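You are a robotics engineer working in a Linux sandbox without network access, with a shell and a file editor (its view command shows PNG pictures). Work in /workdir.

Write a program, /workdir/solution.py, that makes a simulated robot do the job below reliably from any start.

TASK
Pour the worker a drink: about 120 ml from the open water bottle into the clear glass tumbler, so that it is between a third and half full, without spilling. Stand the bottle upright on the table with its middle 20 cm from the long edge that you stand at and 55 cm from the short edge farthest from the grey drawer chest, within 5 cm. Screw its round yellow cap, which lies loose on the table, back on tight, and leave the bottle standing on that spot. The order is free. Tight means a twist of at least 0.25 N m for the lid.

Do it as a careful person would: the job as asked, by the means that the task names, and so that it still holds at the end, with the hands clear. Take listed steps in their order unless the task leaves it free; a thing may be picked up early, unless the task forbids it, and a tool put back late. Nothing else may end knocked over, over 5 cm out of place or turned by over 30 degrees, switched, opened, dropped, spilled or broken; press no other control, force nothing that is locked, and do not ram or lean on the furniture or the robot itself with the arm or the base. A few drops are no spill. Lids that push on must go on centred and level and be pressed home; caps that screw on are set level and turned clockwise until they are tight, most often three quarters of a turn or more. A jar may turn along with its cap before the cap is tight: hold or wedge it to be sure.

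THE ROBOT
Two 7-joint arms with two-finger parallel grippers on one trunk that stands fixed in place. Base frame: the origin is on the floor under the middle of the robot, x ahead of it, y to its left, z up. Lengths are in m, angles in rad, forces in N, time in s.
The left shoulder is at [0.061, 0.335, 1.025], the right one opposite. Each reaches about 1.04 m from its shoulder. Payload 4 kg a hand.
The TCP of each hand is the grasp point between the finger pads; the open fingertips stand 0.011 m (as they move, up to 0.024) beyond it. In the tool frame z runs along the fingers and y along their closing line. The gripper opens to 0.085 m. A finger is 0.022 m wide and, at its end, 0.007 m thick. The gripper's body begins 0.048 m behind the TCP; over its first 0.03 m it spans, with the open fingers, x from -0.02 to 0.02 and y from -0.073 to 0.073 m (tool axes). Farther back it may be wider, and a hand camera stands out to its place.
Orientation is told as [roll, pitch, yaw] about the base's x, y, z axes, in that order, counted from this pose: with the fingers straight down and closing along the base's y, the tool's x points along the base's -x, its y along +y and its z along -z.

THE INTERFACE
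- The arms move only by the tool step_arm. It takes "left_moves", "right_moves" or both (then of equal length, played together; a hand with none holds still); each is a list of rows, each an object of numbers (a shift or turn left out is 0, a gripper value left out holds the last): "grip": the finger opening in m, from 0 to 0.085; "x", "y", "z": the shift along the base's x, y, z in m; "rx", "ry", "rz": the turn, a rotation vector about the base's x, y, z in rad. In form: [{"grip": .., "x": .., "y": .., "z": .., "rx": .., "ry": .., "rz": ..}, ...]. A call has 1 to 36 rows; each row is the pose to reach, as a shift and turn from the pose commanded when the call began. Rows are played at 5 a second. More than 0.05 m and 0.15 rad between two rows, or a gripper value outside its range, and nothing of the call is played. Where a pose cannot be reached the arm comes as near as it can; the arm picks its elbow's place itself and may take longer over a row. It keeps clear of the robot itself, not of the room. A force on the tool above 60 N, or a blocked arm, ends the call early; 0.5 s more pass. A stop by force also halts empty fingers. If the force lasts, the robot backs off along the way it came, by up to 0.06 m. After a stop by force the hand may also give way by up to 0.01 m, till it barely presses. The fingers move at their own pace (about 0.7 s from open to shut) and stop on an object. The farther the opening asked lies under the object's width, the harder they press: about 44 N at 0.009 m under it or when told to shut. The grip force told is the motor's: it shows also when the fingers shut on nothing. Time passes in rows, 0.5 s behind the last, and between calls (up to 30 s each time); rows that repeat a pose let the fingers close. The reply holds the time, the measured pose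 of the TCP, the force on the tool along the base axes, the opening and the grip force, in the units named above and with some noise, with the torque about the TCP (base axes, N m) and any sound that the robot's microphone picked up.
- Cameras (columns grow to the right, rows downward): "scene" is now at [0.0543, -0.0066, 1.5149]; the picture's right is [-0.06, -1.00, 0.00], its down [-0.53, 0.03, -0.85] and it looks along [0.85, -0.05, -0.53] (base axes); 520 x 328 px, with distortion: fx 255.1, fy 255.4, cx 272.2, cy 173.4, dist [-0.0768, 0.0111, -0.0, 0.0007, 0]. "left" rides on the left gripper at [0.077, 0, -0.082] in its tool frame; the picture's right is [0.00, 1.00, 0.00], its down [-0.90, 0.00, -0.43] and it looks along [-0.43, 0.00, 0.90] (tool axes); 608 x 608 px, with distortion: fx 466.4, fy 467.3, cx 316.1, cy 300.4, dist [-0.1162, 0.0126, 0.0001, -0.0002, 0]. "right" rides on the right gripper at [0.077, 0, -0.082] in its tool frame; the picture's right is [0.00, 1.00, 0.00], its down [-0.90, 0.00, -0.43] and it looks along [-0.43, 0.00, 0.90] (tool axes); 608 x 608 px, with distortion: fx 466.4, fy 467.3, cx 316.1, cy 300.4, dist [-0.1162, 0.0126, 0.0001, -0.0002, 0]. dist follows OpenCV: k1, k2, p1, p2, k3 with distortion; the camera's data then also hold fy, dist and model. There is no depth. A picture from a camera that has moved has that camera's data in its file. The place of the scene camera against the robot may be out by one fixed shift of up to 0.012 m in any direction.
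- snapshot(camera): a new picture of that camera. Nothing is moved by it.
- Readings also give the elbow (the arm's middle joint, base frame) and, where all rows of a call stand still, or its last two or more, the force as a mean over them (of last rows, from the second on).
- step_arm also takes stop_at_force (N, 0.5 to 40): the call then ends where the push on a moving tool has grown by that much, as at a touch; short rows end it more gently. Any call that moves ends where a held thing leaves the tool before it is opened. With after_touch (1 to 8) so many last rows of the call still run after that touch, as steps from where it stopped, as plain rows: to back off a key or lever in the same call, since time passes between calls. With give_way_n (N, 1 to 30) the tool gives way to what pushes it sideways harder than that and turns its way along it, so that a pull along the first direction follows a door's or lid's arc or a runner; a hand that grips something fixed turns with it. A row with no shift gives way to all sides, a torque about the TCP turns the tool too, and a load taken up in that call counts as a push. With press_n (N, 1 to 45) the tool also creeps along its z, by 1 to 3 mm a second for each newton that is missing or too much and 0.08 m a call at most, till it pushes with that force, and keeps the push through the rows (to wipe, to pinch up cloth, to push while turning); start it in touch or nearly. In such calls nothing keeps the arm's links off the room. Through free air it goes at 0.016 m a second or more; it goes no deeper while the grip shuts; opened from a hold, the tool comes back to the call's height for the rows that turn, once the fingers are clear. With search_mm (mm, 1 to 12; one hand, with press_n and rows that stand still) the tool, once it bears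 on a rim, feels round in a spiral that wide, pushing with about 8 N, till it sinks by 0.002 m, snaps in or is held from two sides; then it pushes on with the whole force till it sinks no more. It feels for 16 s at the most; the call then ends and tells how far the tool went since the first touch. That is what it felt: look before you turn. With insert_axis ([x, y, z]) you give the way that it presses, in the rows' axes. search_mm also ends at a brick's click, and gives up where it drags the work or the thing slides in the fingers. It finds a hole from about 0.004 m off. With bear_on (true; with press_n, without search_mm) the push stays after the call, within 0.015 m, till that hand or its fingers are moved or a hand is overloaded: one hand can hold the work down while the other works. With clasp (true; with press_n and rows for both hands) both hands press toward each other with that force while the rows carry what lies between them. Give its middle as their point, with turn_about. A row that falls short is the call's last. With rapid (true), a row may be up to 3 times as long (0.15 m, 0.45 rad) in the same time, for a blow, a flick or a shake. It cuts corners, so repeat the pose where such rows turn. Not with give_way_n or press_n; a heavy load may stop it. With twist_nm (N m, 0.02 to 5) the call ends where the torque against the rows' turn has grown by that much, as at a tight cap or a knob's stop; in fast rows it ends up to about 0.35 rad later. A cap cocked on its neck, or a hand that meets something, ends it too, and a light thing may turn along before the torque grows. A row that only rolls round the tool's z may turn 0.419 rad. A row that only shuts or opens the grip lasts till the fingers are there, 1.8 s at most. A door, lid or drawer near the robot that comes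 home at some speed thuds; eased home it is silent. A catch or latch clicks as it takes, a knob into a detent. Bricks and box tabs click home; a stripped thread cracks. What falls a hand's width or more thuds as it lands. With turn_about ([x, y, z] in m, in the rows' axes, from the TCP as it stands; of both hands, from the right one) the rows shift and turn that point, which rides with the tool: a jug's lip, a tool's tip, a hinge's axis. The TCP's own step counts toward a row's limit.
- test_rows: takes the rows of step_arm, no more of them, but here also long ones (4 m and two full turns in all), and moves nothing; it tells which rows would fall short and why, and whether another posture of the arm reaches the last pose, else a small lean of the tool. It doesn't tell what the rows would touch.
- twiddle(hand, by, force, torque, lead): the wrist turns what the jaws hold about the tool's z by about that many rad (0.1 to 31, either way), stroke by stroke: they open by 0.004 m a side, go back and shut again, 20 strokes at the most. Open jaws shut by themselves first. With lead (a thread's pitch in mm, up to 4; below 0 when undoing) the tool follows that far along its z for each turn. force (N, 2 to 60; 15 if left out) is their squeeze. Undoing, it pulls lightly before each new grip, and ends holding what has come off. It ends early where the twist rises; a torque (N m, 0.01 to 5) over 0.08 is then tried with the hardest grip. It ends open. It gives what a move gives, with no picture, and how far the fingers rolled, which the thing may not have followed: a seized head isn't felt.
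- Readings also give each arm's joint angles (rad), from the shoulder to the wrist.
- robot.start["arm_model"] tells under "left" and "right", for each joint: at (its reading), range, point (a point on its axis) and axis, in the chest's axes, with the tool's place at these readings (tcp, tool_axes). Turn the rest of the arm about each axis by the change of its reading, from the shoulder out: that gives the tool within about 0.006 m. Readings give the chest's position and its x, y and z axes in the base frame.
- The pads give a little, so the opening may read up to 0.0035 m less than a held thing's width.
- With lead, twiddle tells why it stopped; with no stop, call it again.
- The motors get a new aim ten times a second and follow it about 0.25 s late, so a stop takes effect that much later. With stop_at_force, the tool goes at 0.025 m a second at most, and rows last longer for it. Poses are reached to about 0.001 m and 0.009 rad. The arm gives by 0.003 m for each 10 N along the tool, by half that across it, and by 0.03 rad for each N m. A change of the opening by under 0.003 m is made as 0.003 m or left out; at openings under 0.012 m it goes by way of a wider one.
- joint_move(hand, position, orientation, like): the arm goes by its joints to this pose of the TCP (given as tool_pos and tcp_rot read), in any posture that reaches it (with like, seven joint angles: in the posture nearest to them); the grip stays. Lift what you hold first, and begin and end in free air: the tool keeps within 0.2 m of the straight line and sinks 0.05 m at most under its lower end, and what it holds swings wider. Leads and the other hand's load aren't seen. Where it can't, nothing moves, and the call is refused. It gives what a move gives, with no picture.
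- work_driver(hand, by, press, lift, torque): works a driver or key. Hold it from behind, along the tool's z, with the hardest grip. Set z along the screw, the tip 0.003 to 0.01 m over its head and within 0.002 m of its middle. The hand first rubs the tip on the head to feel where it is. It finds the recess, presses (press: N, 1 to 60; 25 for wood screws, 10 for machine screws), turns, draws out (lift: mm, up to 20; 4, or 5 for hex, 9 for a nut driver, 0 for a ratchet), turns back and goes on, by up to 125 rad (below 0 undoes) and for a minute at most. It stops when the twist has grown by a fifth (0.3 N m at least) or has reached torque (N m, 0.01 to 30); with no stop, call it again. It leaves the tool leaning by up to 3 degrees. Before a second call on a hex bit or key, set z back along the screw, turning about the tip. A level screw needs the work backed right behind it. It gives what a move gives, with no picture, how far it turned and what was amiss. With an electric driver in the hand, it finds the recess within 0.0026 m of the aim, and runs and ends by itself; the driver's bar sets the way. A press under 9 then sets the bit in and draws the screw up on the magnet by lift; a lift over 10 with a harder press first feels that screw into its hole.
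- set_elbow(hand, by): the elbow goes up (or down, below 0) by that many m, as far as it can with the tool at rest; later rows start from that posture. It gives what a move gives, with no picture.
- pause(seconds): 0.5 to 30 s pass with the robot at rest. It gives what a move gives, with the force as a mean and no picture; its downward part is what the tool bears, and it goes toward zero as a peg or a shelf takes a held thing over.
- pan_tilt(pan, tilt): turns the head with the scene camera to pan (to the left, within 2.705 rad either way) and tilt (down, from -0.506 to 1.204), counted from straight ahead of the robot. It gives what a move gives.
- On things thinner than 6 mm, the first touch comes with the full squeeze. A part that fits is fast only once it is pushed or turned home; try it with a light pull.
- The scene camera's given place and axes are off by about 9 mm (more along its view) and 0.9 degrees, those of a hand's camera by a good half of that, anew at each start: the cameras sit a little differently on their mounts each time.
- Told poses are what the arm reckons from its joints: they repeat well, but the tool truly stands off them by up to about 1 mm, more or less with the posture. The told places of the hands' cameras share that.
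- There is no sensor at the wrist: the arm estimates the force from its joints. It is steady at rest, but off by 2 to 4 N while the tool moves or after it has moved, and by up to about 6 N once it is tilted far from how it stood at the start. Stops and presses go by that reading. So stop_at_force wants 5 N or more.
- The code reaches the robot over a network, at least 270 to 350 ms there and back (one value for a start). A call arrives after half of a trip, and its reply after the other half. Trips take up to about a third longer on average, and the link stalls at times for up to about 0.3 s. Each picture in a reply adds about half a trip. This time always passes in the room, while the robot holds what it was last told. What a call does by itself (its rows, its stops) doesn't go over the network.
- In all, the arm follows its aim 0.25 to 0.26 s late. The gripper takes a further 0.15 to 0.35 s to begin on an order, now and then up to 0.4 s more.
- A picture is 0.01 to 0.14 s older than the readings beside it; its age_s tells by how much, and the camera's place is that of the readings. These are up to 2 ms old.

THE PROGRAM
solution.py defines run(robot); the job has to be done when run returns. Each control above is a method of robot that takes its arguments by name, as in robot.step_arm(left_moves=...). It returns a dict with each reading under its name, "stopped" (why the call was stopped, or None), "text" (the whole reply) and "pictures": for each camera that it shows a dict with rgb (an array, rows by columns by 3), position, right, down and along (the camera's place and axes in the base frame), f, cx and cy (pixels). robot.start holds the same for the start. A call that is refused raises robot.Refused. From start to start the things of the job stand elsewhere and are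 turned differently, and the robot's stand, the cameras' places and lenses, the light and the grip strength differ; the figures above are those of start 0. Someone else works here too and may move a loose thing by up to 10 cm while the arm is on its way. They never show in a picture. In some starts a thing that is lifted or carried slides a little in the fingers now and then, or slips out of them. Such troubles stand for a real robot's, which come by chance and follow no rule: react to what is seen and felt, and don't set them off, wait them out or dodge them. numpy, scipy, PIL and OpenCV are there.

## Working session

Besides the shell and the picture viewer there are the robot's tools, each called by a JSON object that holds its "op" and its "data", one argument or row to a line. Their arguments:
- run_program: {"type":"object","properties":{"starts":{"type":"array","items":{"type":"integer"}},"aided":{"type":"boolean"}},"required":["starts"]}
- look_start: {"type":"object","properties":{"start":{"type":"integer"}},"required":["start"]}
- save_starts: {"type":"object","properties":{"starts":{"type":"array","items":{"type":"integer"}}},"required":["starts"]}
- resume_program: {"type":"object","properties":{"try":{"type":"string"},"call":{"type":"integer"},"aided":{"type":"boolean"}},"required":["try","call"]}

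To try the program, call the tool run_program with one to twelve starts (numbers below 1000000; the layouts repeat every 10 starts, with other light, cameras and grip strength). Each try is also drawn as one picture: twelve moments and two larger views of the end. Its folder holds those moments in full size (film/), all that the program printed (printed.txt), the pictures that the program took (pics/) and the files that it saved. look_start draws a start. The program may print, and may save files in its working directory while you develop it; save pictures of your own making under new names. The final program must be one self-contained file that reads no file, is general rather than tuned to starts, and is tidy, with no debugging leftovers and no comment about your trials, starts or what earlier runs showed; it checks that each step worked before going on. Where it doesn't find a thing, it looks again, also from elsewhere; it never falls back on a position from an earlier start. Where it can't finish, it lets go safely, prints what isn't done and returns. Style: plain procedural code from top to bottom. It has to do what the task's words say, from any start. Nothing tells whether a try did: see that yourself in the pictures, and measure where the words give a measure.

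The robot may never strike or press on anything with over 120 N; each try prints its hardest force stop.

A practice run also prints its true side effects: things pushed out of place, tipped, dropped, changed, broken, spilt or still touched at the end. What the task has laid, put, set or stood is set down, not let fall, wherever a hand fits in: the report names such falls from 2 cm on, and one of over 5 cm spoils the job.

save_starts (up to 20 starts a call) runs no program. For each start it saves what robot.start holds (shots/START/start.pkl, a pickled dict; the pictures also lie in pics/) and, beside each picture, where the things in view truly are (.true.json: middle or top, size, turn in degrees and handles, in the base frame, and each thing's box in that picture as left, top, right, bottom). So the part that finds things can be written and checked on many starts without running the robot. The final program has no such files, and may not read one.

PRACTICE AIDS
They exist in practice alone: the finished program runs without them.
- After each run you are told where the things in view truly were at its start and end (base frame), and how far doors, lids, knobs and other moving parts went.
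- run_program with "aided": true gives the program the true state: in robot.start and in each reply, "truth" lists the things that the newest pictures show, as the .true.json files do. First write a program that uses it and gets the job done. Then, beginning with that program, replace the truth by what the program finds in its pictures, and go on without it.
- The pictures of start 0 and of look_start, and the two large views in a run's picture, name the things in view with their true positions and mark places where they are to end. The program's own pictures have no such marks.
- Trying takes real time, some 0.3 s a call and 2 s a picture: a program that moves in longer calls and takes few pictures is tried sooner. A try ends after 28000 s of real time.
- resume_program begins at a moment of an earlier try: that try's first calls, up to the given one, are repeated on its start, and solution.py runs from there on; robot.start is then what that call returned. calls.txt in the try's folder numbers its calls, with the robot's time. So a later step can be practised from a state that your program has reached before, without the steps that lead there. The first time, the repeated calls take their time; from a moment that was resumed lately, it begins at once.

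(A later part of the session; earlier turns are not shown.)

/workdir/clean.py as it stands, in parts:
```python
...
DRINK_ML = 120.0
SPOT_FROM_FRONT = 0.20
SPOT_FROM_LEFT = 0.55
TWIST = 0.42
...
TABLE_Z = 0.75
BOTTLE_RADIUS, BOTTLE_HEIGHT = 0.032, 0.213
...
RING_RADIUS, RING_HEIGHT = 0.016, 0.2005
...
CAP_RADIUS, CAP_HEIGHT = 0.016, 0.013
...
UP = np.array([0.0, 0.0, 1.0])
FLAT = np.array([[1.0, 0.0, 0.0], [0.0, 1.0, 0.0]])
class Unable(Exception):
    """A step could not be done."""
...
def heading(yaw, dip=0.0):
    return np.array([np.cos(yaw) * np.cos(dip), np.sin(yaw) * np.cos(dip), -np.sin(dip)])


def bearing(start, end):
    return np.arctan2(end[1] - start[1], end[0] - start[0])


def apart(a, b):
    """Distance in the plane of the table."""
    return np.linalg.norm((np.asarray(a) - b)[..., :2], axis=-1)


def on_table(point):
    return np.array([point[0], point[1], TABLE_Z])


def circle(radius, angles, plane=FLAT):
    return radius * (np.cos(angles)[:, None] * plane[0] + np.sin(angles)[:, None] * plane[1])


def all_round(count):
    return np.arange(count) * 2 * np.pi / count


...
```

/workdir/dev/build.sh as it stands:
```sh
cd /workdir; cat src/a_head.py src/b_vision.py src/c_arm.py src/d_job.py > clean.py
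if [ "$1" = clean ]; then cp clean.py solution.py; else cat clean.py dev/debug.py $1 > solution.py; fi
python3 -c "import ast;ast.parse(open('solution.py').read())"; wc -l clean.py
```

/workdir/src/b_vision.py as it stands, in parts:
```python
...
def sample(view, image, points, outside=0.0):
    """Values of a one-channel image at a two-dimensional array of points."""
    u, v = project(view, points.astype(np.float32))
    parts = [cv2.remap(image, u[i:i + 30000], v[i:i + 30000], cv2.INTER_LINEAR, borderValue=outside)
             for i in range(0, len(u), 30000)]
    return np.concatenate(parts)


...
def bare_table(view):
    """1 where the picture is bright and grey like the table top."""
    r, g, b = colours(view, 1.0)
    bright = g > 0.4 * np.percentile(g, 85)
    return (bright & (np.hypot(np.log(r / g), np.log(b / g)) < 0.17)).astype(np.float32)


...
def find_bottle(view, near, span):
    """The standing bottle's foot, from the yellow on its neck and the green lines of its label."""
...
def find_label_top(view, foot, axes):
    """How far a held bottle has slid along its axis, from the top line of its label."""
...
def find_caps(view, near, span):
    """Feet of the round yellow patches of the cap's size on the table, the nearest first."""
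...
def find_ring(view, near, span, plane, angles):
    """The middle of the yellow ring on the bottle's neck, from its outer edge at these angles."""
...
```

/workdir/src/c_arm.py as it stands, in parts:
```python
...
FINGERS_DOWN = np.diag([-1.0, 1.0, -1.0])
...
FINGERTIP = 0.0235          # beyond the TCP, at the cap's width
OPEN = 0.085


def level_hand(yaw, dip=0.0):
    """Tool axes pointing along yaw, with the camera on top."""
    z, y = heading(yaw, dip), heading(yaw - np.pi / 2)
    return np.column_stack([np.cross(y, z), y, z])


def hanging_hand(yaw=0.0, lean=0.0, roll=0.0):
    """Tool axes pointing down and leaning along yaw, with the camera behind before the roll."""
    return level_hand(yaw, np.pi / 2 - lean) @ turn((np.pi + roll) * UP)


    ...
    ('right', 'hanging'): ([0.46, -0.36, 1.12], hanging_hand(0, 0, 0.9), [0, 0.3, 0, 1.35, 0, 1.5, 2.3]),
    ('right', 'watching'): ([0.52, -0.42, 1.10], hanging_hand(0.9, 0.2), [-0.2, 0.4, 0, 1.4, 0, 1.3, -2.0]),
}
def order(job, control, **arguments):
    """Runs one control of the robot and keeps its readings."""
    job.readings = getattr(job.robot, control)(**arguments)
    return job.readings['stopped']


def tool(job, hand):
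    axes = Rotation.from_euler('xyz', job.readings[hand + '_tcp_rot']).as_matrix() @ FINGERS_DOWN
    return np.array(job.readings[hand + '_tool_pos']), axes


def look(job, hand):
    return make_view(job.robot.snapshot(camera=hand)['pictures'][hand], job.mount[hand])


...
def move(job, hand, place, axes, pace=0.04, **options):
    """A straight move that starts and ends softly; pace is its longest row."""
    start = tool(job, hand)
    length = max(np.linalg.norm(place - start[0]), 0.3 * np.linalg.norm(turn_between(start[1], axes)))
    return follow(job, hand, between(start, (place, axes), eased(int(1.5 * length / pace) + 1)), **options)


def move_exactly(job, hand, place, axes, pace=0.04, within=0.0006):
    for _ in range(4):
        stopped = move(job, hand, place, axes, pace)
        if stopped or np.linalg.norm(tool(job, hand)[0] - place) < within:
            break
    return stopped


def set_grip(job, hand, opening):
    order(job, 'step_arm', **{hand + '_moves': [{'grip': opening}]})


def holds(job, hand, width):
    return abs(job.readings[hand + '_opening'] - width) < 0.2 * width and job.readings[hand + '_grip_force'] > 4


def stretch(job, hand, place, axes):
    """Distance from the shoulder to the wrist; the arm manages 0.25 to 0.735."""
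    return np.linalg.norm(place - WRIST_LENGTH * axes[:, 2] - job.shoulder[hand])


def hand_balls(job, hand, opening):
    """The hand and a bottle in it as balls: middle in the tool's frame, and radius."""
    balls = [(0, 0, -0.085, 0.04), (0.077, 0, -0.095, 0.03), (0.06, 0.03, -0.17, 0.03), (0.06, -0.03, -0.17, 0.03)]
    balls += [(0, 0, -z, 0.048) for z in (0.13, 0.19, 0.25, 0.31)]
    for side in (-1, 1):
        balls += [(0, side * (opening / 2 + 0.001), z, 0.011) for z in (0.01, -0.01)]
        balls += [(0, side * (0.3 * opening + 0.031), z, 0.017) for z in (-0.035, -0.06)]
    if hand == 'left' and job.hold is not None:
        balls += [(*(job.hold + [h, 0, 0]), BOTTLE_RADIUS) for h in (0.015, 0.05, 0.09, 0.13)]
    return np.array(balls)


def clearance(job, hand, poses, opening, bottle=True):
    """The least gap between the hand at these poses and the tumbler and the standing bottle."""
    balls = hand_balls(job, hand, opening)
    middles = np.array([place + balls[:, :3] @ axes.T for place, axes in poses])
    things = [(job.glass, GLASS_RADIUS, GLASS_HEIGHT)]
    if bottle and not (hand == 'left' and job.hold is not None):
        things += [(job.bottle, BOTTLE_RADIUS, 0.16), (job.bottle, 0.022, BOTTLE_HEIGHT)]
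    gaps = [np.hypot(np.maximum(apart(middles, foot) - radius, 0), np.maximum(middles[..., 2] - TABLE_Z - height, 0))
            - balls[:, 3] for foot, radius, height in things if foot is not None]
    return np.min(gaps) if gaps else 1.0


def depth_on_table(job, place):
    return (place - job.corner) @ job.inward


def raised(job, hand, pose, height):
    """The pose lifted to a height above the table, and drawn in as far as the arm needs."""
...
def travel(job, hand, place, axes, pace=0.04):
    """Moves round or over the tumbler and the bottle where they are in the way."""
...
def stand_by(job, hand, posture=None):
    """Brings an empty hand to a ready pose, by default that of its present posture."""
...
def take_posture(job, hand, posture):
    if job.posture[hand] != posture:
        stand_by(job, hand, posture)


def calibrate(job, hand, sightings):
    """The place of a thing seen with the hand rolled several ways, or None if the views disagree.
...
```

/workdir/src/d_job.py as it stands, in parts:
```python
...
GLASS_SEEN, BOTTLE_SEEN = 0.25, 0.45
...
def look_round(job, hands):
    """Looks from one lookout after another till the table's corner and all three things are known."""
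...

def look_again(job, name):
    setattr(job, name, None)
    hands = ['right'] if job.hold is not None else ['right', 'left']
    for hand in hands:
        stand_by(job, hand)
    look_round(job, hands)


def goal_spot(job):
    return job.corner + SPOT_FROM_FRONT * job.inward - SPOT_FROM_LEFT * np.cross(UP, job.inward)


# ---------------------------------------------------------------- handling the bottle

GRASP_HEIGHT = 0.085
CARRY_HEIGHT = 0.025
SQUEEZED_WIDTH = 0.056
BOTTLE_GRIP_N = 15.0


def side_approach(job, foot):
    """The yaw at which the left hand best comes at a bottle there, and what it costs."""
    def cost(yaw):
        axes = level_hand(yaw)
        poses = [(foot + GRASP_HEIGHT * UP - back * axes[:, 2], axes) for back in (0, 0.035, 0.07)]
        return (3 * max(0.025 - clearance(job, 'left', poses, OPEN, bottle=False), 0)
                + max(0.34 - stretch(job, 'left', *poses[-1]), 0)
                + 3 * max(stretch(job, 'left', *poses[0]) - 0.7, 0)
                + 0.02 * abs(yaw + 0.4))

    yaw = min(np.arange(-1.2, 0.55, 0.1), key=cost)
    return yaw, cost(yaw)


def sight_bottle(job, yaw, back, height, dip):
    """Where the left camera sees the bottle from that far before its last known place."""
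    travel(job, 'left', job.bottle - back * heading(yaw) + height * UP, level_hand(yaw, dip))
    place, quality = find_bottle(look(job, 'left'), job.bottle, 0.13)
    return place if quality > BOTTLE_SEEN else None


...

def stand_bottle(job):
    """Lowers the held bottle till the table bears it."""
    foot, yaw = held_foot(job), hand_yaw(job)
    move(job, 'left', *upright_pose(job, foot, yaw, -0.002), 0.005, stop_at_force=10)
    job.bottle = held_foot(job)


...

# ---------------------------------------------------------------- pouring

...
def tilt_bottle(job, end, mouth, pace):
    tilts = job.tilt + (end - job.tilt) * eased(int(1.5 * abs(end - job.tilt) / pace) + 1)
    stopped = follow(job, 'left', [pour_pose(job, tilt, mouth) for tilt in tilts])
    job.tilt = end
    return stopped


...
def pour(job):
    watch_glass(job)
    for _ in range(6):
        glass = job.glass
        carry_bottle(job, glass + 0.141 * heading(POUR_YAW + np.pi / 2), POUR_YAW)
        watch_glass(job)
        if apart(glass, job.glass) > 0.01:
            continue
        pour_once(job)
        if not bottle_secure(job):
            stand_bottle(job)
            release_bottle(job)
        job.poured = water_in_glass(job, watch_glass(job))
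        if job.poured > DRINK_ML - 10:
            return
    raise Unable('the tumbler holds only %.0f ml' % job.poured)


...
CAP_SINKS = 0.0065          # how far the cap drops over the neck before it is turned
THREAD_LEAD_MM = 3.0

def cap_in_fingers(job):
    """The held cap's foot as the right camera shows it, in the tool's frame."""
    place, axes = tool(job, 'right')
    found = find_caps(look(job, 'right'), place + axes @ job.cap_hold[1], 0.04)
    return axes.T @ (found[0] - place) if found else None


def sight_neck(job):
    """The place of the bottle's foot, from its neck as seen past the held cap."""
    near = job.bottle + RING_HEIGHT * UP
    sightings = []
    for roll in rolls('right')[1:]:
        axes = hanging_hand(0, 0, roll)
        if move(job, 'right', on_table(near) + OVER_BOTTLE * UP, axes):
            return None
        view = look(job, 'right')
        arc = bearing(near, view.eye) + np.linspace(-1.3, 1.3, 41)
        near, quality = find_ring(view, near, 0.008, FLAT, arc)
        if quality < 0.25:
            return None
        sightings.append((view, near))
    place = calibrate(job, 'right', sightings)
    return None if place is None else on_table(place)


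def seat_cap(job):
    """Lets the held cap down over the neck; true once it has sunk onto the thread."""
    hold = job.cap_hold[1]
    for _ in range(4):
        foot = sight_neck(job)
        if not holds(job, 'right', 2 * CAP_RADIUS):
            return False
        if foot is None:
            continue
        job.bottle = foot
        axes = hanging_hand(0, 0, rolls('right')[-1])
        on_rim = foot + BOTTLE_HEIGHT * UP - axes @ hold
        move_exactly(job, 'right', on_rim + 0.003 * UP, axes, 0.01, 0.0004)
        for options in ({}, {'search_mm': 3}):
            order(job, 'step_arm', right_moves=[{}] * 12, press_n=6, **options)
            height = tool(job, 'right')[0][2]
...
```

View /workdir/pics/m.png

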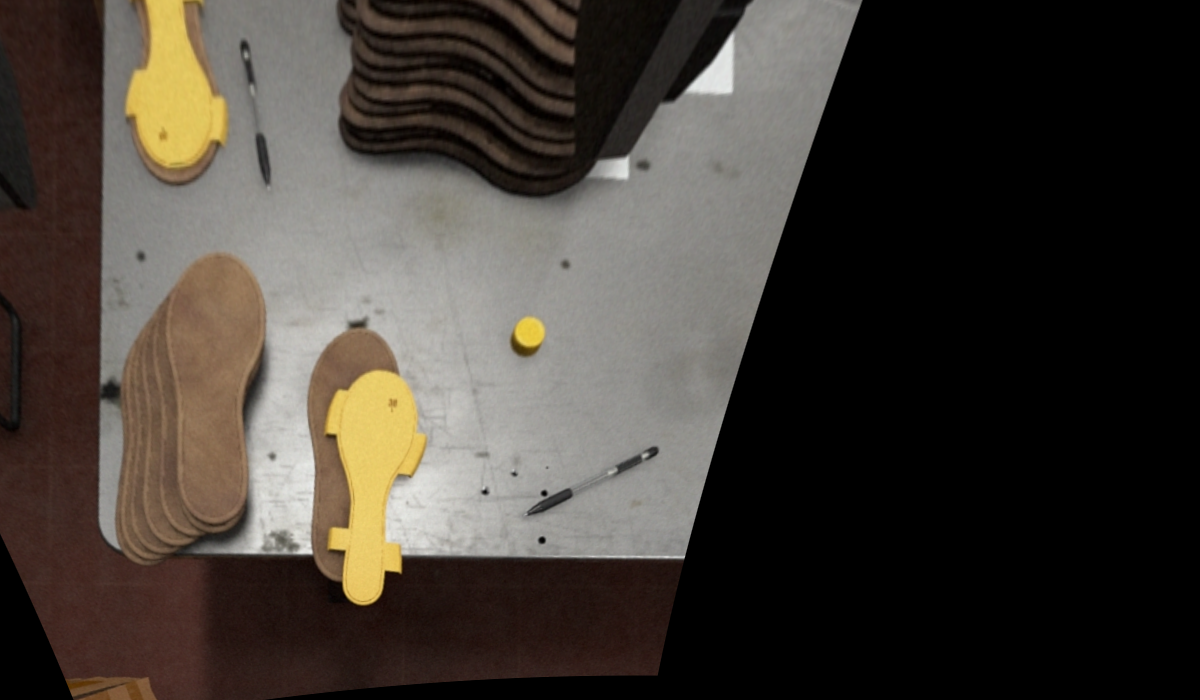

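```bash
cd /workdir; python3 - <<'E'
import re
c=open('src/c_arm.py').read()
c=c.replace("""    ('right', 'watching')""","""    ('right', 'level'): ([0.58, -0.16, 1.10], level_hand(0.35, 0.45), [0.35, 0.3, 0, 2.1, 0, -0.4, 0]),
    ('right', 'watching')""")
c=c.replace("if hand == 'left' and job.hold is not None:","if hand == job.carrier:")
c=c.replace("if bottle and not (hand == 'left' and job.hold is not None):","if bottle and hand != job.carrier:")
c=c.replace("OPEN = 0.085\n","OPEN = 0.085\nSIDE = {'left': 1, 'right': -1}\n")
open('src/c_arm.py','w').write(c)

d=open('src/d_job.py').read()
a=d.index('def look_again'); b=d.index('# ---------------------------------------------------------------- pouring')
d=d[:a]+'''def look_again(job, name):
    setattr(job, name, None)
    hands = [hand for hand in ('left', 'right') if hand != job.carrier and not (hand == 'left' and job.cap_hold is not None)]
    for hand in hands:
        stand_by(job, hand)
    look_round(job, hands)


def goal_spot(job):
    return job.corner + SPOT_FROM_FRONT * job.inward - SPOT_FROM_LEFT * np.cross(UP, job.inward)


# ---------------------------------------------------------------- handling the bottle

GRASP_HEIGHT = 0.085
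CARRY_HEIGHT = 0.025
SQUEEZED_WIDTH = 0.056
BOTTLE_GRIP_N = 15.0


def side_approach(job, hand, foot):
    """The yaw at which this hand best comes at a bottle there."""
    def cost(yaw):
        axes = level_hand(yaw)
        poses = [(foot + GRASP_HEIGHT * UP - back * axes[:, 2], axes) for back in (0, 0.035, 0.07)]
        return (3 * max(0.025 - clearance(job, hand, poses, OPEN, bottle=False), 0)
                + max(0.34 - stretch(job, hand, *poses[-1]), 0)
                + 3 * max(stretch(job, hand, *poses[0]) - 0.7, 0)
                + 0.02 * abs(yaw - bearing(job.shoulder[hand], foot)))

    return min(-SIDE[hand] * np.arange(-0.5, 1.35, 0.05), key=cost)


def sight_bottle(job, hand, yaw, back, height, dip):
    """Where this hand's camera sees the bottle from that far before its last known place."""
    travel(job, hand, job.bottle - back * heading(yaw) + height * UP, level_hand(yaw, dip))
    place, quality = find_bottle(look(job, hand), job.bottle, 0.13)
    return place if quality > BOTTLE_SEEN else None


def grasp_bottle(job, hand):
    """Takes the standing bottle by its label."""
    for _ in range(7):
        take_posture(job, hand, 'level')
        yaw = side_approach(job, hand, job.bottle)
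        axes = level_hand(yaw)
        for back, height, dip in ((0.14, 0.20, 0.45), (0.07, GRASP_HEIGHT, 0.0)):
            place = sight_bottle(job, hand, yaw, back, height, dip)
            moved = place is None or apart(place, job.bottle) > 0.015
            job.bottle = job.bottle if place is None else place
            if moved:
                break
        if moved:
            if place is None and dip > 0:
                look_again(job, 'bottle')
            continue
        grasp = job.bottle + GRASP_HEIGHT * UP + 0.003 * axes[:, 2]
        move(job, hand, grasp - 0.06 * axes[:, 2], axes)
        if not move(job, hand, grasp, axes, 0.01, stop_at_force=10):
            for opening in (0.064, 0.058, 0.054, 0.051, 0.048):
                set_grip(job, hand, opening)
                if job.readings[hand + '_grip_force'] > BOTTLE_GRIP_N:
                    break
            if holds(job, hand, SQUEEZED_WIDTH):
                place, axes = tool(job, hand)
                job.carrier, job.hold = hand, np.array([TABLE_Z - place[2], 0, (job.bottle - place) @ axes[:, 2]])
                job.label_line, quality = find_label_top(look(job, hand), place + axes @ job.hold, axes)
                if quality > 0.25 and abs(job.label_line) < 0.012:
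                    return
        release_bottle(job, hand)
    raise Unable('the bottle could not be grasped')


def bottle_secure(job):
    """Whether the bottle still sits in the fingers as it was taken."""
    if not holds(job, job.carrier, SQUEEZED_WIDTH):
        return False
    place, axes = tool(job, job.carrier)
    line, quality = find_label_top(look(job, job.carrier), place + axes @ job.hold, axes)
    return quality > 0.25 and abs(line - job.label_line) < 0.008


def held_foot(job):
    place, axes = tool(job, job.carrier)
    return on_table(place + axes @ job.hold)


def upright_pose(job, foot, yaw, height):
    axes = level_hand(yaw)
    return foot + height * UP - axes @ job.hold, axes


def hand_yaw(job, hand):
    return bearing((0, 0), tool(job, hand)[1][:, 2])


def stand_bottle(job):
    """Lowers the held bottle till the table bears it."""
    pose = upright_pose(job, held_foot(job), hand_yaw(job, job.carrier), -0.002)
    move(job, job.carrier, *pose, 0.005, stop_at_force=10)
    job.bottle = held_foot(job)


def release_bottle(job, hand):
    set_grip(job, hand, 0.068)
    set_grip(job, hand, OPEN)
    job.carrier = job.hold = None
    place, axes = tool(job, hand)
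    move(job, hand, place - 0.075 * axes[:, 2], axes, 0.02)


def carry_bottle(job, hand, foot, yaw):
    """Brings the bottle upright to just above a place, taking it anew if it slips."""
    for _ in range(6):
        if job.carrier is None:
            grasp_bottle(job, hand)
        stopped = move(job, hand, *upright_pose(job, held_foot(job), hand_yaw(job, hand), CARRY_HEIGHT), 0.01)
        if not stopped and bottle_secure(job):
            stopped = travel(job, hand, *upright_pose(job, foot, yaw, CARRY_HEIGHT), 0.018)
            if not stopped and bottle_secure(job):
                job.bottle = held_foot(job)
                return
        stand_bottle(job)
        release_bottle(job, hand)
    raise Unable('the bottle could not be carried')


def put_bottle(job, hand, foot):
    """Stands the bottle on a place and keeps hold of it."""
    carry_bottle(job, hand, foot, side_approach(job, hand, foot))
    stand_bottle(job)


def leave_bottle(job, hand):
    """Stands the bottle on its spot, lets go and checks that it is there."""
    for _ in range(3):
        put_bottle(job, hand, goal_spot(job))
        release_bottle(job, hand)
        place = sight_bottle(job, hand, hand_yaw(job, hand), 0.14, 0.20, 0.45)
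        if place is None:
            look_again(job, 'bottle')
        else:
            job.bottle = place
        if apart(job.bottle, goal_spot(job)) < 0.02:
            stand_by(job, hand)
            return
    raise Unable('the bottle does not stand on its spot')


# ---------------------------------------------------------------- handling the cap

CAP_GRIP_HEIGHT = FINGERTIP + 0.0025
OVER_BOTTLE = 0.26
ROLLS = np.array([-0.3, -1.7, -np.pi])


def capping_spot(job):
    """A bare place, well in from the edge, that the left hand reaches from straight above the bottle."""
    view = job.overview['left']
    bare = bare_table(view)
    patch = np.concatenate([circle(radius, all_round(36)) for radius in (0.015, 0.025, 0.035, 0.045)])
    goal = goal_spot(job)

    def cost(place):
        reach = stretch(job, 'left', place + OVER_BOTTLE * UP, FINGERS_DOWN)
        return (0.5 * max(reach - 0.69, 0) + 20 * max(reach - 0.715, 0)
                - 0.3 * depth_on_table(job, place)
                + 3 * max(0.16 - apart(place, job.glass), 0)
                + 2 * max(0.15 - apart(place, job.bottle), 0)
                + max(0.16 - apart(place, goal), 0) + 0.1 * apart(place, goal)
                + 1 - sample(view, bare, place + patch[None], 0.5).mean())

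    return min((goal + (depth - SPOT_FROM_FRONT) * job.inward + left * np.cross(UP, job.inward)
                for depth in np.arange(0.05, 0.25, 0.005) for left in np.arange(0, 0.3, 0.01)), key=cost)


def cap_pose(job, foot, lean, roll):
    """The left hand's pose that holds a cap lying there with the ends of the fingers."""
    yaw = bearing(job.shoulder['left'], foot) if lean else 0.0
    axes = hanging_hand(yaw, lean, roll)
    height = CAP_GRIP_HEIGHT - FINGERTIP * (1 - np.cos(lean)) + 0.011 * np.sin(lean)
    return foot + height * UP - (height - 0.008) * np.tan(lean) * heading(yaw), axes


def lean_to_reach(job, foot):
    return next((lean for lean in np.arange(0.1, 0.7, 0.05)
                 if stretch(job, 'left', *cap_pose(job, foot, lean, 0)) < 0.7), 0.7)


def sight_cap(job, lean):
    """Measures the cap's place from above with the hand rolled three ways."""
    poses = [cap_pose(job, job.cap, lean, roll) for roll in ROLLS]
    sweep = [cap_pose(job, job.cap, lean, roll) for roll in np.linspace(*ROLLS[::2], 12)]
    back = next((back for back in np.arange(0.05, 0.23, 0.02)
                 if clearance(job, 'left', [(p - back * r[:, 2], r) for p, r in sweep], OPEN) > 0.015), 0.23)
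    travel(job, 'left', poses[0][0] - max(back, 0.12) * poses[0][1][:, 2], poses[0][1])
    sightings = []
    for place, axes in poses:
        move(job, 'left', place - back * axes[:, 2], axes)
        view = look(job, 'left')
        found = find_caps(view, job.cap, 0.13)
        if not found:
            look_again(job, 'cap')
            return False
        found = find_caps(view, found[0], 0.04) or found
        if apart(found[0], job.cap) > 0.025:
            job.cap = found[0]
            return False
        sightings.append((view, found[0] + CAP_HEIGHT / 2 * UP))
    place = calibrate(job, 'left', sightings)
    job.cap = on_table(sightings[-1][1] if place is None else place)
    return place is not None


def pick_cap(job, lean):
    """One try at taking the cap and lifting it a little."""
    take_posture(job, 'left', 'hanging')
    if not sight_cap(job, lean):
        return False

    def room(roll):
        return min(clearance(job, 'left', [cap_pose(job, job.cap, lean, roll)], 0.05), 0.02)

    roll = max(np.linspace(*ROLLS[::2], 9), key=lambda roll: room(roll) - 0.002 * abs(roll - ROLLS[-1]))
    place, axes = cap_pose(job, job.cap, lean, roll)
    set_grip(job, 'left', 0.05)
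    move(job, 'left', tool(job, 'left')[0], axes)
    move(job, 'left', place - 0.025 * axes[:, 2], axes)
    found = find_caps(look(job, 'left'), job.cap, 0.04)
    if found and apart(found[0], job.cap) < 0.004 and not move(job, 'left', place, axes, 0.006, stop_at_force=10):
        move_exactly(job, 'left', place, axes)
        set_grip(job, 'left', 0.023)
        if holds(job, 'left', 2 * CAP_RADIUS):
            grasp, axes = tool(job, 'left')
            job.cap_hold = axes.T @ (job.cap - grasp) * [1, 0, 1]
            if not move(job, 'left', place + 0.02 * UP, axes, 0.008) and holds(job, 'left', 2 * CAP_RADIUS):
                return True
    let_go_of_cap(job)
    return False


def let_go_of_cap(job):
    """Sets the cap down below the hand if it is still held, and draws back with open fingers."""
    place, axes = tool(job, 'left')
    if job.cap_hold is not None:
        job.cap = on_table(place + axes @ job.cap_hold)
        if holds(job, 'left', 2 * CAP_RADIUS):
            move(job, 'left', job.cap - axes @ job.cap_hold, axes, 0.006, stop_at_force=10)
    job.cap_hold = None
    set_grip(job, 'left', 0.05)
    place, axes = tool(job, 'left')
    if place[2] < TABLE_Z + 0.1:
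        move(job, 'left', place - 0.1 * axes[:, 2], axes, 0.025)
    set_grip(job, 'left', OPEN)


def cap_handy(job):
    """Whether the cap can be taken from straight above, also with the bottle on its spot."""
    return (stretch(job, 'left', job.cap + 0.1 * UP, FINGERS_DOWN) < 0.715
            and apart(job.cap, goal_spot(job)) > 0.13 and apart(job.cap, job.bottle) > 0.09)


def fetch_cap(job):
    """Leaning as far as it must, the left hand lays the cap where it can take it straight."""
    for _ in range(8):
        if cap_handy(job):
            return
        spot = capping_spot(job)
        if pick_cap(job, lean_to_reach(job, job.cap)):
            axes = tool(job, 'left')[1]
            travel(job, 'left', spot + 0.02 * UP - axes @ job.cap_hold, axes, 0.025)
            let_go_of_cap(job)
            found = find_caps(look(job, 'left'), job.cap, 0.13)
            if found:
                job.cap = found[0]
            else:
                look_again(job, 'cap')
    raise Unable('the cap could not be fetched')


'''+d[b:]
d=d.replace("carry_bottle(job, glass + 0.141","carry_bottle(job, 'left', glass + 0.141").replace("""            stand_bottle(job)
            release_bottle(job)
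        job.poured""","""            stand_bottle(job)
            release_bottle(job, 'left')
        job.poured""").replace("""        if job.poured > DRINK_ML - 10:
            return
""","""        if job.poured > DRINK_ML - 10:
            stand_by(job, 'right')
            return
""")
a=d.index('def cap_in_fingers')
d=d[:a]+'''def cap_in_fingers(job):
    """The held cap's foot as the left camera shows it, in the tool's frame."""
    place, axes = tool(job, 'left')
    found = find_caps(look(job, 'left'), place + axes @ job.cap_hold, 0.04)
    return axes.T @ (found[0] - place) if found else None


def sight_neck(job):
    """The place of the bottle's foot, from its neck as seen past the held cap."""
    near = job.bottle + RING_HEIGHT * UP
    sightings = []
    for roll in ROLLS[1:]:
        axes = hanging_hand(0, 0, roll)
        if move(job, 'left', on_table(near) + OVER_BOTTLE * UP, axes):
            return None
        view = look(job, 'left')
        arc = bearing(near, view.eye) + np.linspace(-1.3, 1.3, 41)
        near, quality = find_ring(view, near, 0.012, FLAT, arc)
        if quality < 0.25:
            return None
        sightings.append((view, near))
    place = calibrate(job, 'left', sightings)
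    return None if place is None else on_table(place)


def seat_cap(job):
    """Lets the held cap down over the neck; true once it has sunk onto the thread."""
    for _ in range(4):
        foot = sight_neck(job)
        if not holds(job, 'left', 2 * CAP_RADIUS):
            return False
        if foot is None:
            continue
        job.bottle = foot
        axes = hanging_hand(0, 0, ROLLS[-1])
        on_rim = foot + BOTTLE_HEIGHT * UP - axes @ job.cap_hold
        move_exactly(job, 'left', on_rim + 0.003 * UP, axes, 0.01, 0.0004)
        for options in ({}, {'search_mm': 3}):
            order(job, 'step_arm', left_moves=[{}] * 12, press_n=6, **options)
            height = tool(job, 'left')[0][2]
            if height < on_rim[2] - 0.6 * CAP_SINKS and holds(job, 'left', 2 * CAP_RADIUS):
                if options:
                    move(job, 'left', np.array([*on_rim[:2], height]), axes)
                return True
        move(job, 'left', tool(job, 'left')[0] + 0.012 * UP, axes, 0.008)
    return False


def tighten_cap(job):
    """Turns the seated cap; true if it has run down its thread and is tight."""
    rolled = 0.0
    for _ in range(2):
        stopped = order(job, 'twiddle', hand='left', by=8.0, force=20, torque=TWIST, lead=THREAD_LEAD_MM)
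        rolled += abs(job.readings['fingers rolled'])
        if stopped and 'torque asked' in stopped:
            break
    else:
        return False
    return rolled > 2.5


def cap_bottle(job):
    leave_bottle(job, 'left')
    for _ in range(8):
        if job.carrier is None:
            grasp_bottle(job, 'right')
        if apart(job.bottle, goal_spot(job)) > 0.02:
            put_bottle(job, 'right', goal_spot(job))
        fetch_cap(job)
        if not pick_cap(job, 0.0):
            continue
        spot = capping_spot(job)
        taken = cap_in_fingers(job)
        move(job, 'left', *raised(job, 'left', tool(job, 'left'), OVER_BOTTLE), 0.025)
        if holds(job, 'left', 2 * CAP_RADIUS):
            move(job, 'left', spot + OVER_BOTTLE * UP, hanging_hand(0, 0, ROLLS[1]))
        if holds(job, 'left', 2 * CAP_RADIUS):
            now = cap_in_fingers(job)
            put_bottle(job, 'right', spot)
            if seat_cap(job):
                job.cap_hold = None
                tight = tighten_cap(job)
                set_grip(job, 'left', OPEN)
                place, axes = tool(job, 'left')
                move(job, 'left', place + 0.03 * UP, axes, 0.015)
                move(job, 'left', place + 0.03 * UP, hanging_hand(0, 0, ROLLS[1]))
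                stand_by(job, 'left')
                if tight:
                    return
                raise Unable('the cap did not come tight')
            put_bottle(job, 'right', goal_spot(job))
        let_go_of_cap(job)
    raise Unable('the cap could not be set on the neck')


# ---------------------------------------------------------------- the job

def let_go_safely(job):
    if job.carrier is not None:
        if job.tilt > 0:
            tilt_bottle(job, 0.0, job.hold + [BOTTLE_HEIGHT, 0, 0], 0.07)
        stand_bottle(job)
        release_bottle(job, job.carrier)
    if job.cap_hold is not None:
        let_go_of_cap(job)
    for hand in ('left', 'right'):
        stand_by(job, hand)


def run(robot):
    chest = np.array(robot.start['chest position'])
    job = SimpleNamespace(
        robot=robot, readings=robot.start,
        shoulder={hand: chest + arm['point'][1] for hand, arm in robot.start['arm_model'].items()},
        posture={'left': 'hanging', 'right': 'hanging'},
        mount={'left': np.zeros(6), 'right': np.zeros(6)}, sightings={'left': [], 'right': []}, overview={},
        front=None, inward=None, corner=None, glass=None, bottle=None, cap=None,
        carrier=None, hold=None, label_line=0.0, cap_hold=None, tilt=0.0, poured=0.0)
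    to_do = ['pour the drink', 'screw the cap on', 'stand the bottle on its spot']
    try:
        look_round(job, ['left', 'right'])
        fetch_cap(job)
        stand_by(job, 'left')
        pour(job)
        to_do.pop(0)
        cap_bottle(job)
        to_do.pop(0)
        leave_bottle(job, 'right')
        print('Done: about %.0f ml poured, the cap is tight and the bottle is on its spot.' % job.poured)
    except (Unable, robot.Refused) as reason:
        print('Not done: %s (%s).' % (', '.join(to_do), reason))
        let_go_safely(job)
'''
open('src/d_job.py','w').write(d)
E
sh dev/build.sh
```

```text
1092 clean.py
```

{"op": "run_program", "data": {
  "starts": [0],
  "aided": true
}}

```text
start 0: the program ran to its end; ended at 359 s after 218 calls; force stops 0; side effects: none; picture: runs/010_start0/film.png
truly, at the start (base frame, m): water bottle middle [0.803, -0.036, 0.856], turned 128.0 degrees; tumbler middle [0.714, -0.185, 0.796], turned -122.0 degrees; table marking spot top [0.85, 0.23, 0.75], turned -90.0 degrees
truly, at the end (base frame, m): water bottle middle [0.796, 0.104, 0.856], turned 137.0 degrees; tumbler middle [0.714, -0.185, 0.796], turned -122.0 degrees; table marking spot top [0.85, 0.23, 0.75], turned -90.0 degrees; pen middle [0.674, 0.158, 0.755], turned -63.0 degrees; lid middle [0.682, 0.24, 0.756], turned -89.0 degrees; left marking template middle [0.665, 0.375, 0.759], turned -5.0 degrees; left insole middle [0.701, 0.397, 0.755], turned -3.0 degrees
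 0.8956435918807983)  
   336.5 r cap_bottle/grasp_bottle/sight_bottle/travel/move  p[0.7369, 0.067, 0.8357] F[-1.8, -4.5, -3.4] T-0.03 o0.0847 g0.1 q[0.5, 1.3, -0.1, 1.6, 0.1, -1.3, 0.0]  
LOOK v062 right cap_bottle/grasp_bottle/sight_bottle tilt 0.0 [('w', [0.796, 0.103, 0.856], 0, 138.0), ('t', [0.714, -0.185, 0.796], 0, -122.0), ('l', [0.682, 0.24, 0.756], 0, -89.0)]
    = find_bottle (array([0.7968, 0.1048, 0.75  ]), 0.5483435392379761)  
   338.3 r cap_bottle/grasp_bottle/move  p[0.7483, 0.0751, 0.8341] F[-2.3, -3.4, -4.7] T-0.17 o0.0847 g0.0 q[0.5, 1.3, -0.1, 1.6, 0.1, -1.3, 0.0]  
   341.9 r cap_bottle/grasp_bottle/move  p[0.7989, 0.1066, 0.8343] F[-1.7, -4.4, -3.9] T-0.08 o0.0847 g0.0 q[0.5, 1.4, -0.1, 1.3, 0.0, -1.1, 0.0]  
   343.5 r cap_bottle/grasp_bottle/set_grip  p[0.799, 0.1064, 0.8348] F[-1.6, -4.5, -4.0] T-0.07 o0.0640 g0.1 q[0.5, 1.3, -0.1, 1.3, 0.0, -1.1, 0.0]  
   345.0 r cap_bottle/grasp_bottle/set_grip  p[0.7991, 0.1062, 0.8351] F[-2.3, -4.5, -2.4] T-0.11 o0.0588 g3.5 q[0.5, 1.3, -0.1, 1.3, 0.0, -1.1, 0.0]  
   346.6 r cap_bottle/grasp_bottle/set_grip  p[0.799, 0.1061, 0.8352] F[-2.6, -4.4, -2.2] T-0.14 o0.0562 g10.2 q[0.5, 1.3, -0.1, 1.3, 0.0, -1.1, 0.0]  
   348.1 r cap_bottle/grasp_bottle/set_grip  p[0.7988, 0.106, 0.8352] F[-2.5, -4.4, -2.3] T-0.14 o0.0551 g15.8 q[0.5, 1.3, -0.1, 1.3, 0.0, -1.1, 0.0]  
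LOOK v063 right cap_bottle/grasp_bottle tilt 0.0 [('w', [0.796, 0.104, 0.857], 0, 137.0), ('t', [0.714, -0.185, 0.796], 0, -122.0), ('l', [0.682, 0.24, 0.756], 0, -89.0)]
    = find_label_top (np.float64(0.00250000000000003), np.float32(0.22258972))  
   350.4 r cap_bottle/grasp_bottle/release_bottle/set_grip  p[0.7988, 0.1061, 0.8352] F[-2.1, -4.2, -2.4] T-0.13 o0.0681 g0.0 q[0.5, 1.3, -0.1, 1.3, 0.0, -1.1, 0.0]  
   352.0 r cap_bottle/grasp_bottle/release_bottle/set_grip  p[0.7988, 0.106, 0.8352] F[-2.2, -4.4, -2.5] T-0.12 o0.0851 g0.0 q[0.5, 1.3, -0.1, 1.3, 0.0, -1.1, 0.0]  
   354.1 r cap_bottle/grasp_bottle/release_bottle/move  p[0.7351, 0.0673, 0.8355] F[-1.4, -4.0, -4.3] T-0.09 o0.0851 g0.1 q[0.5, 1.3, -0.1, 1.6, 0.0, -1.3, 0.0]  
Not done: screw the cap on, stand the bottle on its spot (the bottle could not be grasped).
   355.3 l let_go_safely/stand_by/travel/move  p[0.5796, 0.1598, 1.0993] F[0.1, 0.5, -1.9] T-0.06 o0.0851 g0.1 q[0.2, 0.1, -0.1, 2.2, 0.2, -0.3, -0.2]  
   359.2 r let_go_safely/stand_by/travel/move  p[0.5801, -0.1603, 1.1006] F[-2.6, -3.3, -3.7] T-0.22 o0.0851 g0.0 q[0.2, 0.1, -0.1, 2.2, 0.2, -0.3, -0.2]
```

```bash
cd /workdir; cat > dev/s.sh <<'E'
# short log: looks and finder results only
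grep -E "^LOOK|^    =|STOP|^Not done|^Done|Error|Traceback" $1/printed.txt | sed -E "s/np.float(32|64)\(([^)]*)\)/\2/g; s/array\(//g; s/([0-9]\.[0-9]{4})[0-9]+/\1/g; s/, \('t', [^)]*\)//" | cut -c1-${2:-170}
E
sh dev/s.sh runs/010_start0 | sed -n '1,175p'
```

```text
LOOK v001 left look_round tilt 0.0 [('w', [0.803, -0.036, 0.856], 0, 128.0)]
    = find_front_edge ([0.593 , 0.3916, 0.75  ]), [ 1.    , -0.0087, -0.    ]))  
    = find_left_edge [0.5953 0.6511 0.75  ]  
    = find_glass ([0.616, 0.519, 0.75 ]), 0.1945)  
    = find_bottle ([0.9455, 0.5556, 0.75  ]), 0.2306)  
    = find_caps [[0.8085, 0.2251, 0.75  ])]  
LOOK v002 right look_round tilt 0.0 [('w', [0.803, -0.036, 0.856], 0, 128.0)]
    = find_glass ([ 0.7173, -0.1855,  0.75  ]), 0.5093)  
    = find_bottle ([ 0.8082, -0.0378,  0.75  ]), 0.5673)  
    = capping_spot [0.6817 0.2403 0.75  ]  
    = lean_to_reach 0.2000  
LOOK v003 left fetch_cap/pick_cap/sight_cap tilt 0.0 [('w', [0.803, -0.036, 0.856], 0, 128.0), ('l', [0.82, 0.22, 0.756], 0, -90.0)]
    = find_caps [[0.819 , 0.2212, 0.75  ])]  
    = find_caps [[0.819 , 0.2212, 0.75  ])]  
LOOK v004 left fetch_cap/pick_cap/sight_cap tilt 0.0 [('w', [0.803, -0.036, 0.856], 0, 128.0), ('l', [0.82, 0.22, 0.756], 0, -90.0)]
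    = find_caps [[0.8204, 0.2199, 0.75  ])]  
    = find_caps [[0.8203, 0.2199, 0.75  ])]  
LOOK v005 left fetch_cap/pick_cap/sight_cap tilt 0.0 [('w', [0.803, -0.036, 0.856], 0, 128.0), ('l', [0.82, 0.22, 0.756], 0, -90.0)]
    = find_caps [[0.8215, 0.2205, 0.75  ])]  
    = find_caps [[0.8215, 0.2205, 0.75  ])]  
    = calibrate [0.8207 0.221  0.7565] ('mount', [-0.3377,  0.8907, -0.0044, -0.4721, -0.1883, -0.0005])) 
LOOK v006 left fetch_cap/pick_cap tilt 0.0 [('w', [0.803, -0.036, 0.856], 0, 128.0), ('l', [0.82, 0.22, 0.756], 0, -90.0)]
    = find_caps [[0.8203, 0.2214, 0.75  ])]  
LOOK v007 left fetch_cap tilt 0.0 [('w', [0.803, -0.036, 0.856], 0, 128.0), ('l', [0.682, 0.24, 0.756], 0, -89.0)]
    = find_caps [[0.6829, 0.241 , 0.75  ])]  
LOOK v008 right pour/watch_glass tilt 0.0 [('w', [0.803, -0.036, 0.856], 0, 128.0)]
    = find_glass ([ 0.7154, -0.1843,  0.75  ]), 0.3953)  
LOOK v009 left pour/carry_bottle/grasp_bottle/sight_bottle tilt 0.0 [('w', [0.803, -0.036, 0.856], 0, 128.0), ('l', [0.682, 0.24, 0.756], 0, -89.0)]
    = find_bottle ([ 0.8057, -0.0358,  0.75  ]), 1.0838)  
LOOK v010 left pour/carry_bottle/grasp_bottle/sight_bottle tilt 0.0 [('w', [0.803, -0.036, 0.856], 0, 128.0), ('l', [0.682, 0.24, 0.756], 0, -89.0)]
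    = find_bottle ([ 0.8047, -0.0353,  0.75  ]), 0.9280)  
LOOK v011 left pour/carry_bottle/grasp_bottle tilt 0.0 [('w', [0.805, -0.035, 0.857], 0, 130.0)]
    = find_label_top (-0.0019, 0.2983)  
LOOK v012 left pour/carry_bottle/bottle_secure tilt 0.0 [('w', [0.805, -0.034, 0.881], 0, 130.0)]
    = find_label_top (-0.0014, 0.3488)  
LOOK v013 left pour/carry_bottle/bottle_secure tilt 0.0 [('w', [0.75, -0.048, 0.881], 0, 142.0)]
    = find_label_top (-0.0004, 0.2803)  
LOOK v014 right pour/watch_glass tilt 0.0 [('w', [0.75, -0.048, 0.881], 0, 142.0)]
    = find_glass ([ 0.7152, -0.1843,  0.75  ]), 0.3759)  
LOOK v015 right pour/pour_once tilt 45.0 [('w', [0.739, -0.093, 0.881], 45, 148.0)]
    = find_glass ([ 0.7152, -0.184 ,  0.75  ]), 0.3947)  
    = find_ring ([ 0.7242, -0.1571,  0.9481]), 0.2930)  
    = sight_mouth [ 0.1276  0.     -0.0021]  
    = find_level (0.0342, 0.0020)  
LOOK v016 right pour/pour_once tilt 51.0 [('w', [0.74, -0.085, 0.875], 51, 151.0)]
    = find_glass ([ 0.715, -0.184,  0.75 ]), 0.4054)  
    = find_ring ([ 0.7233, -0.157 ,  0.9343]), 0.2647)  
    = sight_mouth [ 0.1281  0.     -0.0021]  
    = find_level (0.0582, 0.0014)  
LOOK v017 right pour/pour_once tilt 57.0 [('w', [0.741, -0.08, 0.868], 57, 153.0)]
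    = find_glass ([ 0.715 , -0.1842,  0.75  ]), 0.3923)  
    = find_ring ([ 0.7232, -0.1566,  0.9204]), 0.1497)  
    = sight_mouth None  
    = find_level (0.0602, 0.0017)  
LOOK v018 right pour/pour_once tilt 63.0 [('w', [0.742, -0.075, 0.861], 63, 155.0)]
    = find_glass ([ 0.715 , -0.1842,  0.75  ]), 0.4086)  
    = find_ring ([ 0.7221, -0.1574,  0.9039]), 0.1716)  
    = sight_mouth None  
    = find_level (0.0582, 0.0040)  
LOOK v019 right pour/pour_once tilt 68.1 [('w', [0.744, -0.072, 0.854], 68, 157.0)]
    = find_glass ([ 0.7152, -0.184 ,  0.75  ]), 0.3989)  
    = find_ring ([ 0.7232, -0.1574,  0.8893]), 0.1402)  
    = sight_mouth None  
    = find_level (0.0555, 0.0034)  
LOOK v020 right pour/pour_once tilt 71.7 [('w', [0.743, -0.071, 0.85], 71, 158.0)]
    = find_glass ([ 0.7152, -0.1842,  0.75  ]), 0.3847)  
    = find_ring ([ 0.7219, -0.1579,  0.8786]), 0.1603)  
    = sight_mouth None  
    = find_level (0.0570, 0.0025)  
LOOK v021 right pour/pour_once tilt 74.3 [('w', [0.744, -0.07, 0.849], 74, 159.0)]
    = find_glass ([ 0.715 , -0.1842,  0.75  ]), 0.3905)  
    = find_ring ([ 0.7218, -0.1583,  0.8736]), 0.2179)  
    = sight_mouth [ 0.1291  0.     -0.0029]  
    = find_level (0.0582, 0.0031)  
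LOOK v022 right pour/pour_once tilt 76.4 [('w', [0.744, -0.069, 0.852], 77, 160.0)]
    = find_glass ([ 0.715 , -0.1842,  0.75  ]), 0.3848)  
    = find_ring ([ 0.7221, -0.1587,  0.8739]), 0.2370)  
    = sight_mouth [ 0.1297  0.     -0.0031]  
    = find_level (0.0537, 0.0026)  
LOOK v023 right pour/pour_once tilt 78.0 [('w', [0.744, -0.067, 0.855], 78, 161.0)]
    = find_glass ([ 0.715 , -0.1839,  0.75  ]), 0.3904)  
    = find_ring ([ 0.7216, -0.1584,  0.8741]), 0.2578)  
    = sight_mouth [ 0.1289  0.     -0.003 ]  
    = find_level (0.0592, 0.0021)  
LOOK v024 right pour/pour_once tilt 79.3 [('w', [0.744, -0.068, 0.858], 79, 161.0)]
    = find_glass ([ 0.715 , -0.1842,  0.75  ]), 0.3969)  
    = find_ring ([ 0.7213, -0.1587,  0.8754]), 0.2599)  
    = sight_mouth [ 0.1295  0.     -0.0029]  
    = find_level (0.0550, 0.0032)  
LOOK v025 right pour/pour_once tilt 80.6 [('w', [0.745, -0.068, 0.861], 81, 162.0)]
    = find_glass ([ 0.715 , -0.1839,  0.75  ]), 0.3923)  
    = find_ring ([ 0.722 , -0.1596,  0.8762]), 0.2520)  
    = sight_mouth [ 0.1301  0.     -0.0036]  
    = find_level (0.0535, 0.0027)  
LOOK v026 right pour/pour_once tilt 81.9 [('w', [0.745, -0.067, 0.862], 82, 162.0)]
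    = find_glass ([ 0.715 , -0.1842,  0.75  ]), 0.4056)  
    = find_ring ([ 0.7211, -0.1592,  0.8756]), 0.2711)  
    = sight_mouth [ 0.1296  0.     -0.0035]  
    = find_level (0.0587, 0.0026)  
LOOK v027 right pour/pour_once tilt 83.2 [('w', [0.745, -0.066, 0.865], 83, 163.0)]
    = find_glass ([ 0.7152, -0.1842,  0.75  ]), 0.4107)  
    = find_ring ([ 0.7209, -0.159 ,  0.8759]), 0.2672)  
    = sight_mouth [ 0.1296  0.     -0.0035]  
    = find_level (0.0585, 0.0019)  
LOOK v028 right pour/pour_once tilt 84.5 [('w', [0.746, -0.067, 0.868], 84, 163.0)]
    = find_glass ([ 0.7152, -0.1842,  0.75  ]), 0.3933)  
    = find_ring ([ 0.7217, -0.1601,  0.8775]), 0.2711)  
    = sight_mouth [ 0.1294  0.     -0.0035]  
    = find_level (0.0155, 0.0198)  
LOOK v029 right pour/pour_once tilt 85.8 [('w', [0.745, -0.066, 0.87], 86, 164.0)]
    = find_glass ([ 0.7152, -0.1842,  0.75  ]), 0.3924)  
    = find_ring ([ 0.7216, -0.1595,  0.8775]), 0.2930)  
    = sight_mouth [ 0.1293  0.     -0.0032]  
    = find_level (0.0180, 0.0146)  
LOOK v030 right pour/pour_once tilt 87.1 [('w', [0.745, -0.067, 0.873], 87, 165.0)]
    = find_glass ([ 0.7152, -0.1837,  0.75  ]), 0.3881)  
    = find_ring ([ 0.7219, -0.16  ,  0.8777]), 0.2884)  
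    = sight_mouth [ 0.1294  0.     -0.0031]  
    = find_level (0.0280, 0.0180)  
LOOK v031 right pour/pour_once tilt 88.4 [('w', [0.745, -0.067, 0.875], 88, 165.0)]
    = find_glass ([ 0.7155, -0.1839,  0.75  ]), 0.3701)  
    = find_ring ([ 0.7214, -0.1598,  0.8772]), 0.3133)  
    = sight_mouth [ 0.1291  0.     -0.003 ]  
    = find_level (0.0347, 0.0253)  
LOOK v032 right pour/pour_once tilt 88.4 [('w', [0.745, -0.068, 0.875], 88, 165.0)]
    = find_glass ([ 0.7152, -0.184 ,  0.75  ]), 0.3591)  
    = find_ring ([ 0.7211, -0.1613,  0.8785]), 0.3030)  
    = sight_mouth [ 0.1284  0.     -0.003 ]  
    = find_level (0.0397, 0.0255)  
LOOK v033 right pour/pour_once tilt 88.4 [('w', [0.745, -0.067, 0.875], 89, 165.0)]
    = find_glass ([ 0.715 , -0.1839,  0.75  ]), 0.3826)  
    = find_ring ([ 0.7205, -0.1591,  0.8778]), 0.3137)  
    = sight_mouth [ 0.1293  0.     -0.0035]  
    = find_level (0.0427, 0.0222)  
LOOK v034 right pour/pour_once tilt 88.4 [('w', [0.745, -0.068, 0.875], 88, 165.0)]
    = find_glass ([ 0.715 , -0.1843,  0.75  ]), 0.3569)  
    = find_ring ([ 0.7213, -0.161 ,  0.8773]), 0.3032)  
    = sight_mouth [ 0.1295  0.     -0.0035]  
    = find_level (0.0382, 0.0143)  
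LOOK v035 right pour/pour_once tilt 88.7 [('w', [0.745, -0.067, 0.875], 89, 165.0)]
    = find_glass ([ 0.715 , -0.1842,  0.75  ]), 0.3624)  
    = find_ring ([ 0.7213, -0.1599,  0.8768]), 0.3073)  
    = sight_mouth [ 0.1294  0.     -0.0032]  
    = find_level (0.0490, 0.0150)  
LOOK v036 right pour/pour_once tilt 89.1 [('w', [0.745, -0.068, 0.877], 89, 165.0)]
    = find_glass ([ 0.7152, -0.1842,  0.75  ]), 0.3723)  
    = find_ring ([ 0.7211, -0.1613,  0.8789]), 0.3034)  
    = sight_mouth [ 0.129   0.     -0.0031]  
    = find_level (0.0472, 0.0138)  
LOOK v037 right pour/pour_once tilt 89.6 [('w', [0.746, -0.067, 0.877], 89, 166.0)]
    = find_glass ([ 0.7152, -0.1842,  0.75  ]), 0.3527)  
    = find_ring ([ 0.7222, -0.16  ,  0.8776]), 0.3114)  
    = sight_mouth [ 0.1291  0.     -0.0031]  
    = find_level (0.0497, 0.0295)  
LOOK v038 left pour/bottle_secure tilt 0.0 [('w', [0.749, -0.049, 0.88], 0, 142.0), ('l', [0.682, 0.24, 0.756], 0, -89.0)]
    = find_label_top (-0.0009, 0.2955)  
LOOK v039 right pour/watch_glass tilt 0.0 [('w', [0.749, -0.049, 0.88], 0, 142.0), ('l', [0.682, 0.24, 0.756], 0, -89.0)]
    = find_glass ([ 0.7153, -0.1842,  0.75  ]), 0.3334)  
    = find_level (0.0497, 0.0208)  
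LOOK v040 left cap_bottle/leave_bottle/put_bottle/carry_bottle/bottle_secure tilt 0.0 [('w', [0.749, -0.048, 0.881], 0, 142.0), ('l', [0.682, 0.24, 0.756], 0, -89.0)]
    = find_label_top (-0.0009, 0.2545)  
LOOK v041 left cap_bottle/leave_bottle/put_bottle/carry_bottle/bottle_secure tilt 0.0 [('w', [0.791, 0.099, 0.882], 0, 140.0), ('l', [0.682, 0.24, 0.756], 0, -89.0)]
    = find_label_top (-0.0009, 0.3302)  
LOOK v042 left cap_bottle/leave_bottle/sight_bottle tilt 0.0 [('w', [0.792, 0.099, 0.856], 0, 140.0), ('l', [0.682, 0.24, 0.756], 0, -89.0)]
    = find_bottle ([0.7948, 0.0998, 0.75  ]), 1.1120)  
LOOK v043 right cap_bottle/grasp_bottle/sight_bottle tilt 0.0 [('w', [0.792, 0.099, 0.856], 0, 140.0), ('l', [0.682, 0.24, 0.756], 0, -89.0)]
    = find_bottle ([0.7913, 0.1003, 0.75  ]), 0.8094)  
LOOK v044 right cap_bottle/grasp_bottle/sight_bottle tilt 0.0 [('w', [0.792, 0.099, 0.856], 0, 140.0), ('l', [0.682, 0.24, 0.756], 0, -89.0)]
    = find_bottle ([0.7933, 0.1008, 0.75  ]), 0.5812)  
LOOK v045 right cap_bottle/grasp_bottle tilt 0.0 [('w', [0.792, 0.099, 0.857], 0, 139.0), ('l', [0.682, 0.24, 0.756], 0, -89.0)]
    = find_label_top (0.0015, 0.2357)  
LOOK v046 right cap_bottle/grasp_bottle/sight_bottle tilt 0.0 [('w', [0.792, 0.099, 0.856], 0, 139.0), ('l', [0.682, 0.24, 0.756], 0, -89.0)]
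    = find_bottle ([0.7918, 0.1003, 0.75  ]), 0.9186)  
LOOK v047 right cap_bottle/grasp_bottle/sight_bottle tilt 0.0 [('w', [0.792, 0.099, 0.856], 0, 139.0), ('l', [0.682, 0.24, 0.756], 0, -89.0)]
    = find_bottle ([0.7938, 0.1008, 0.75  ]), 0.5869)  
```

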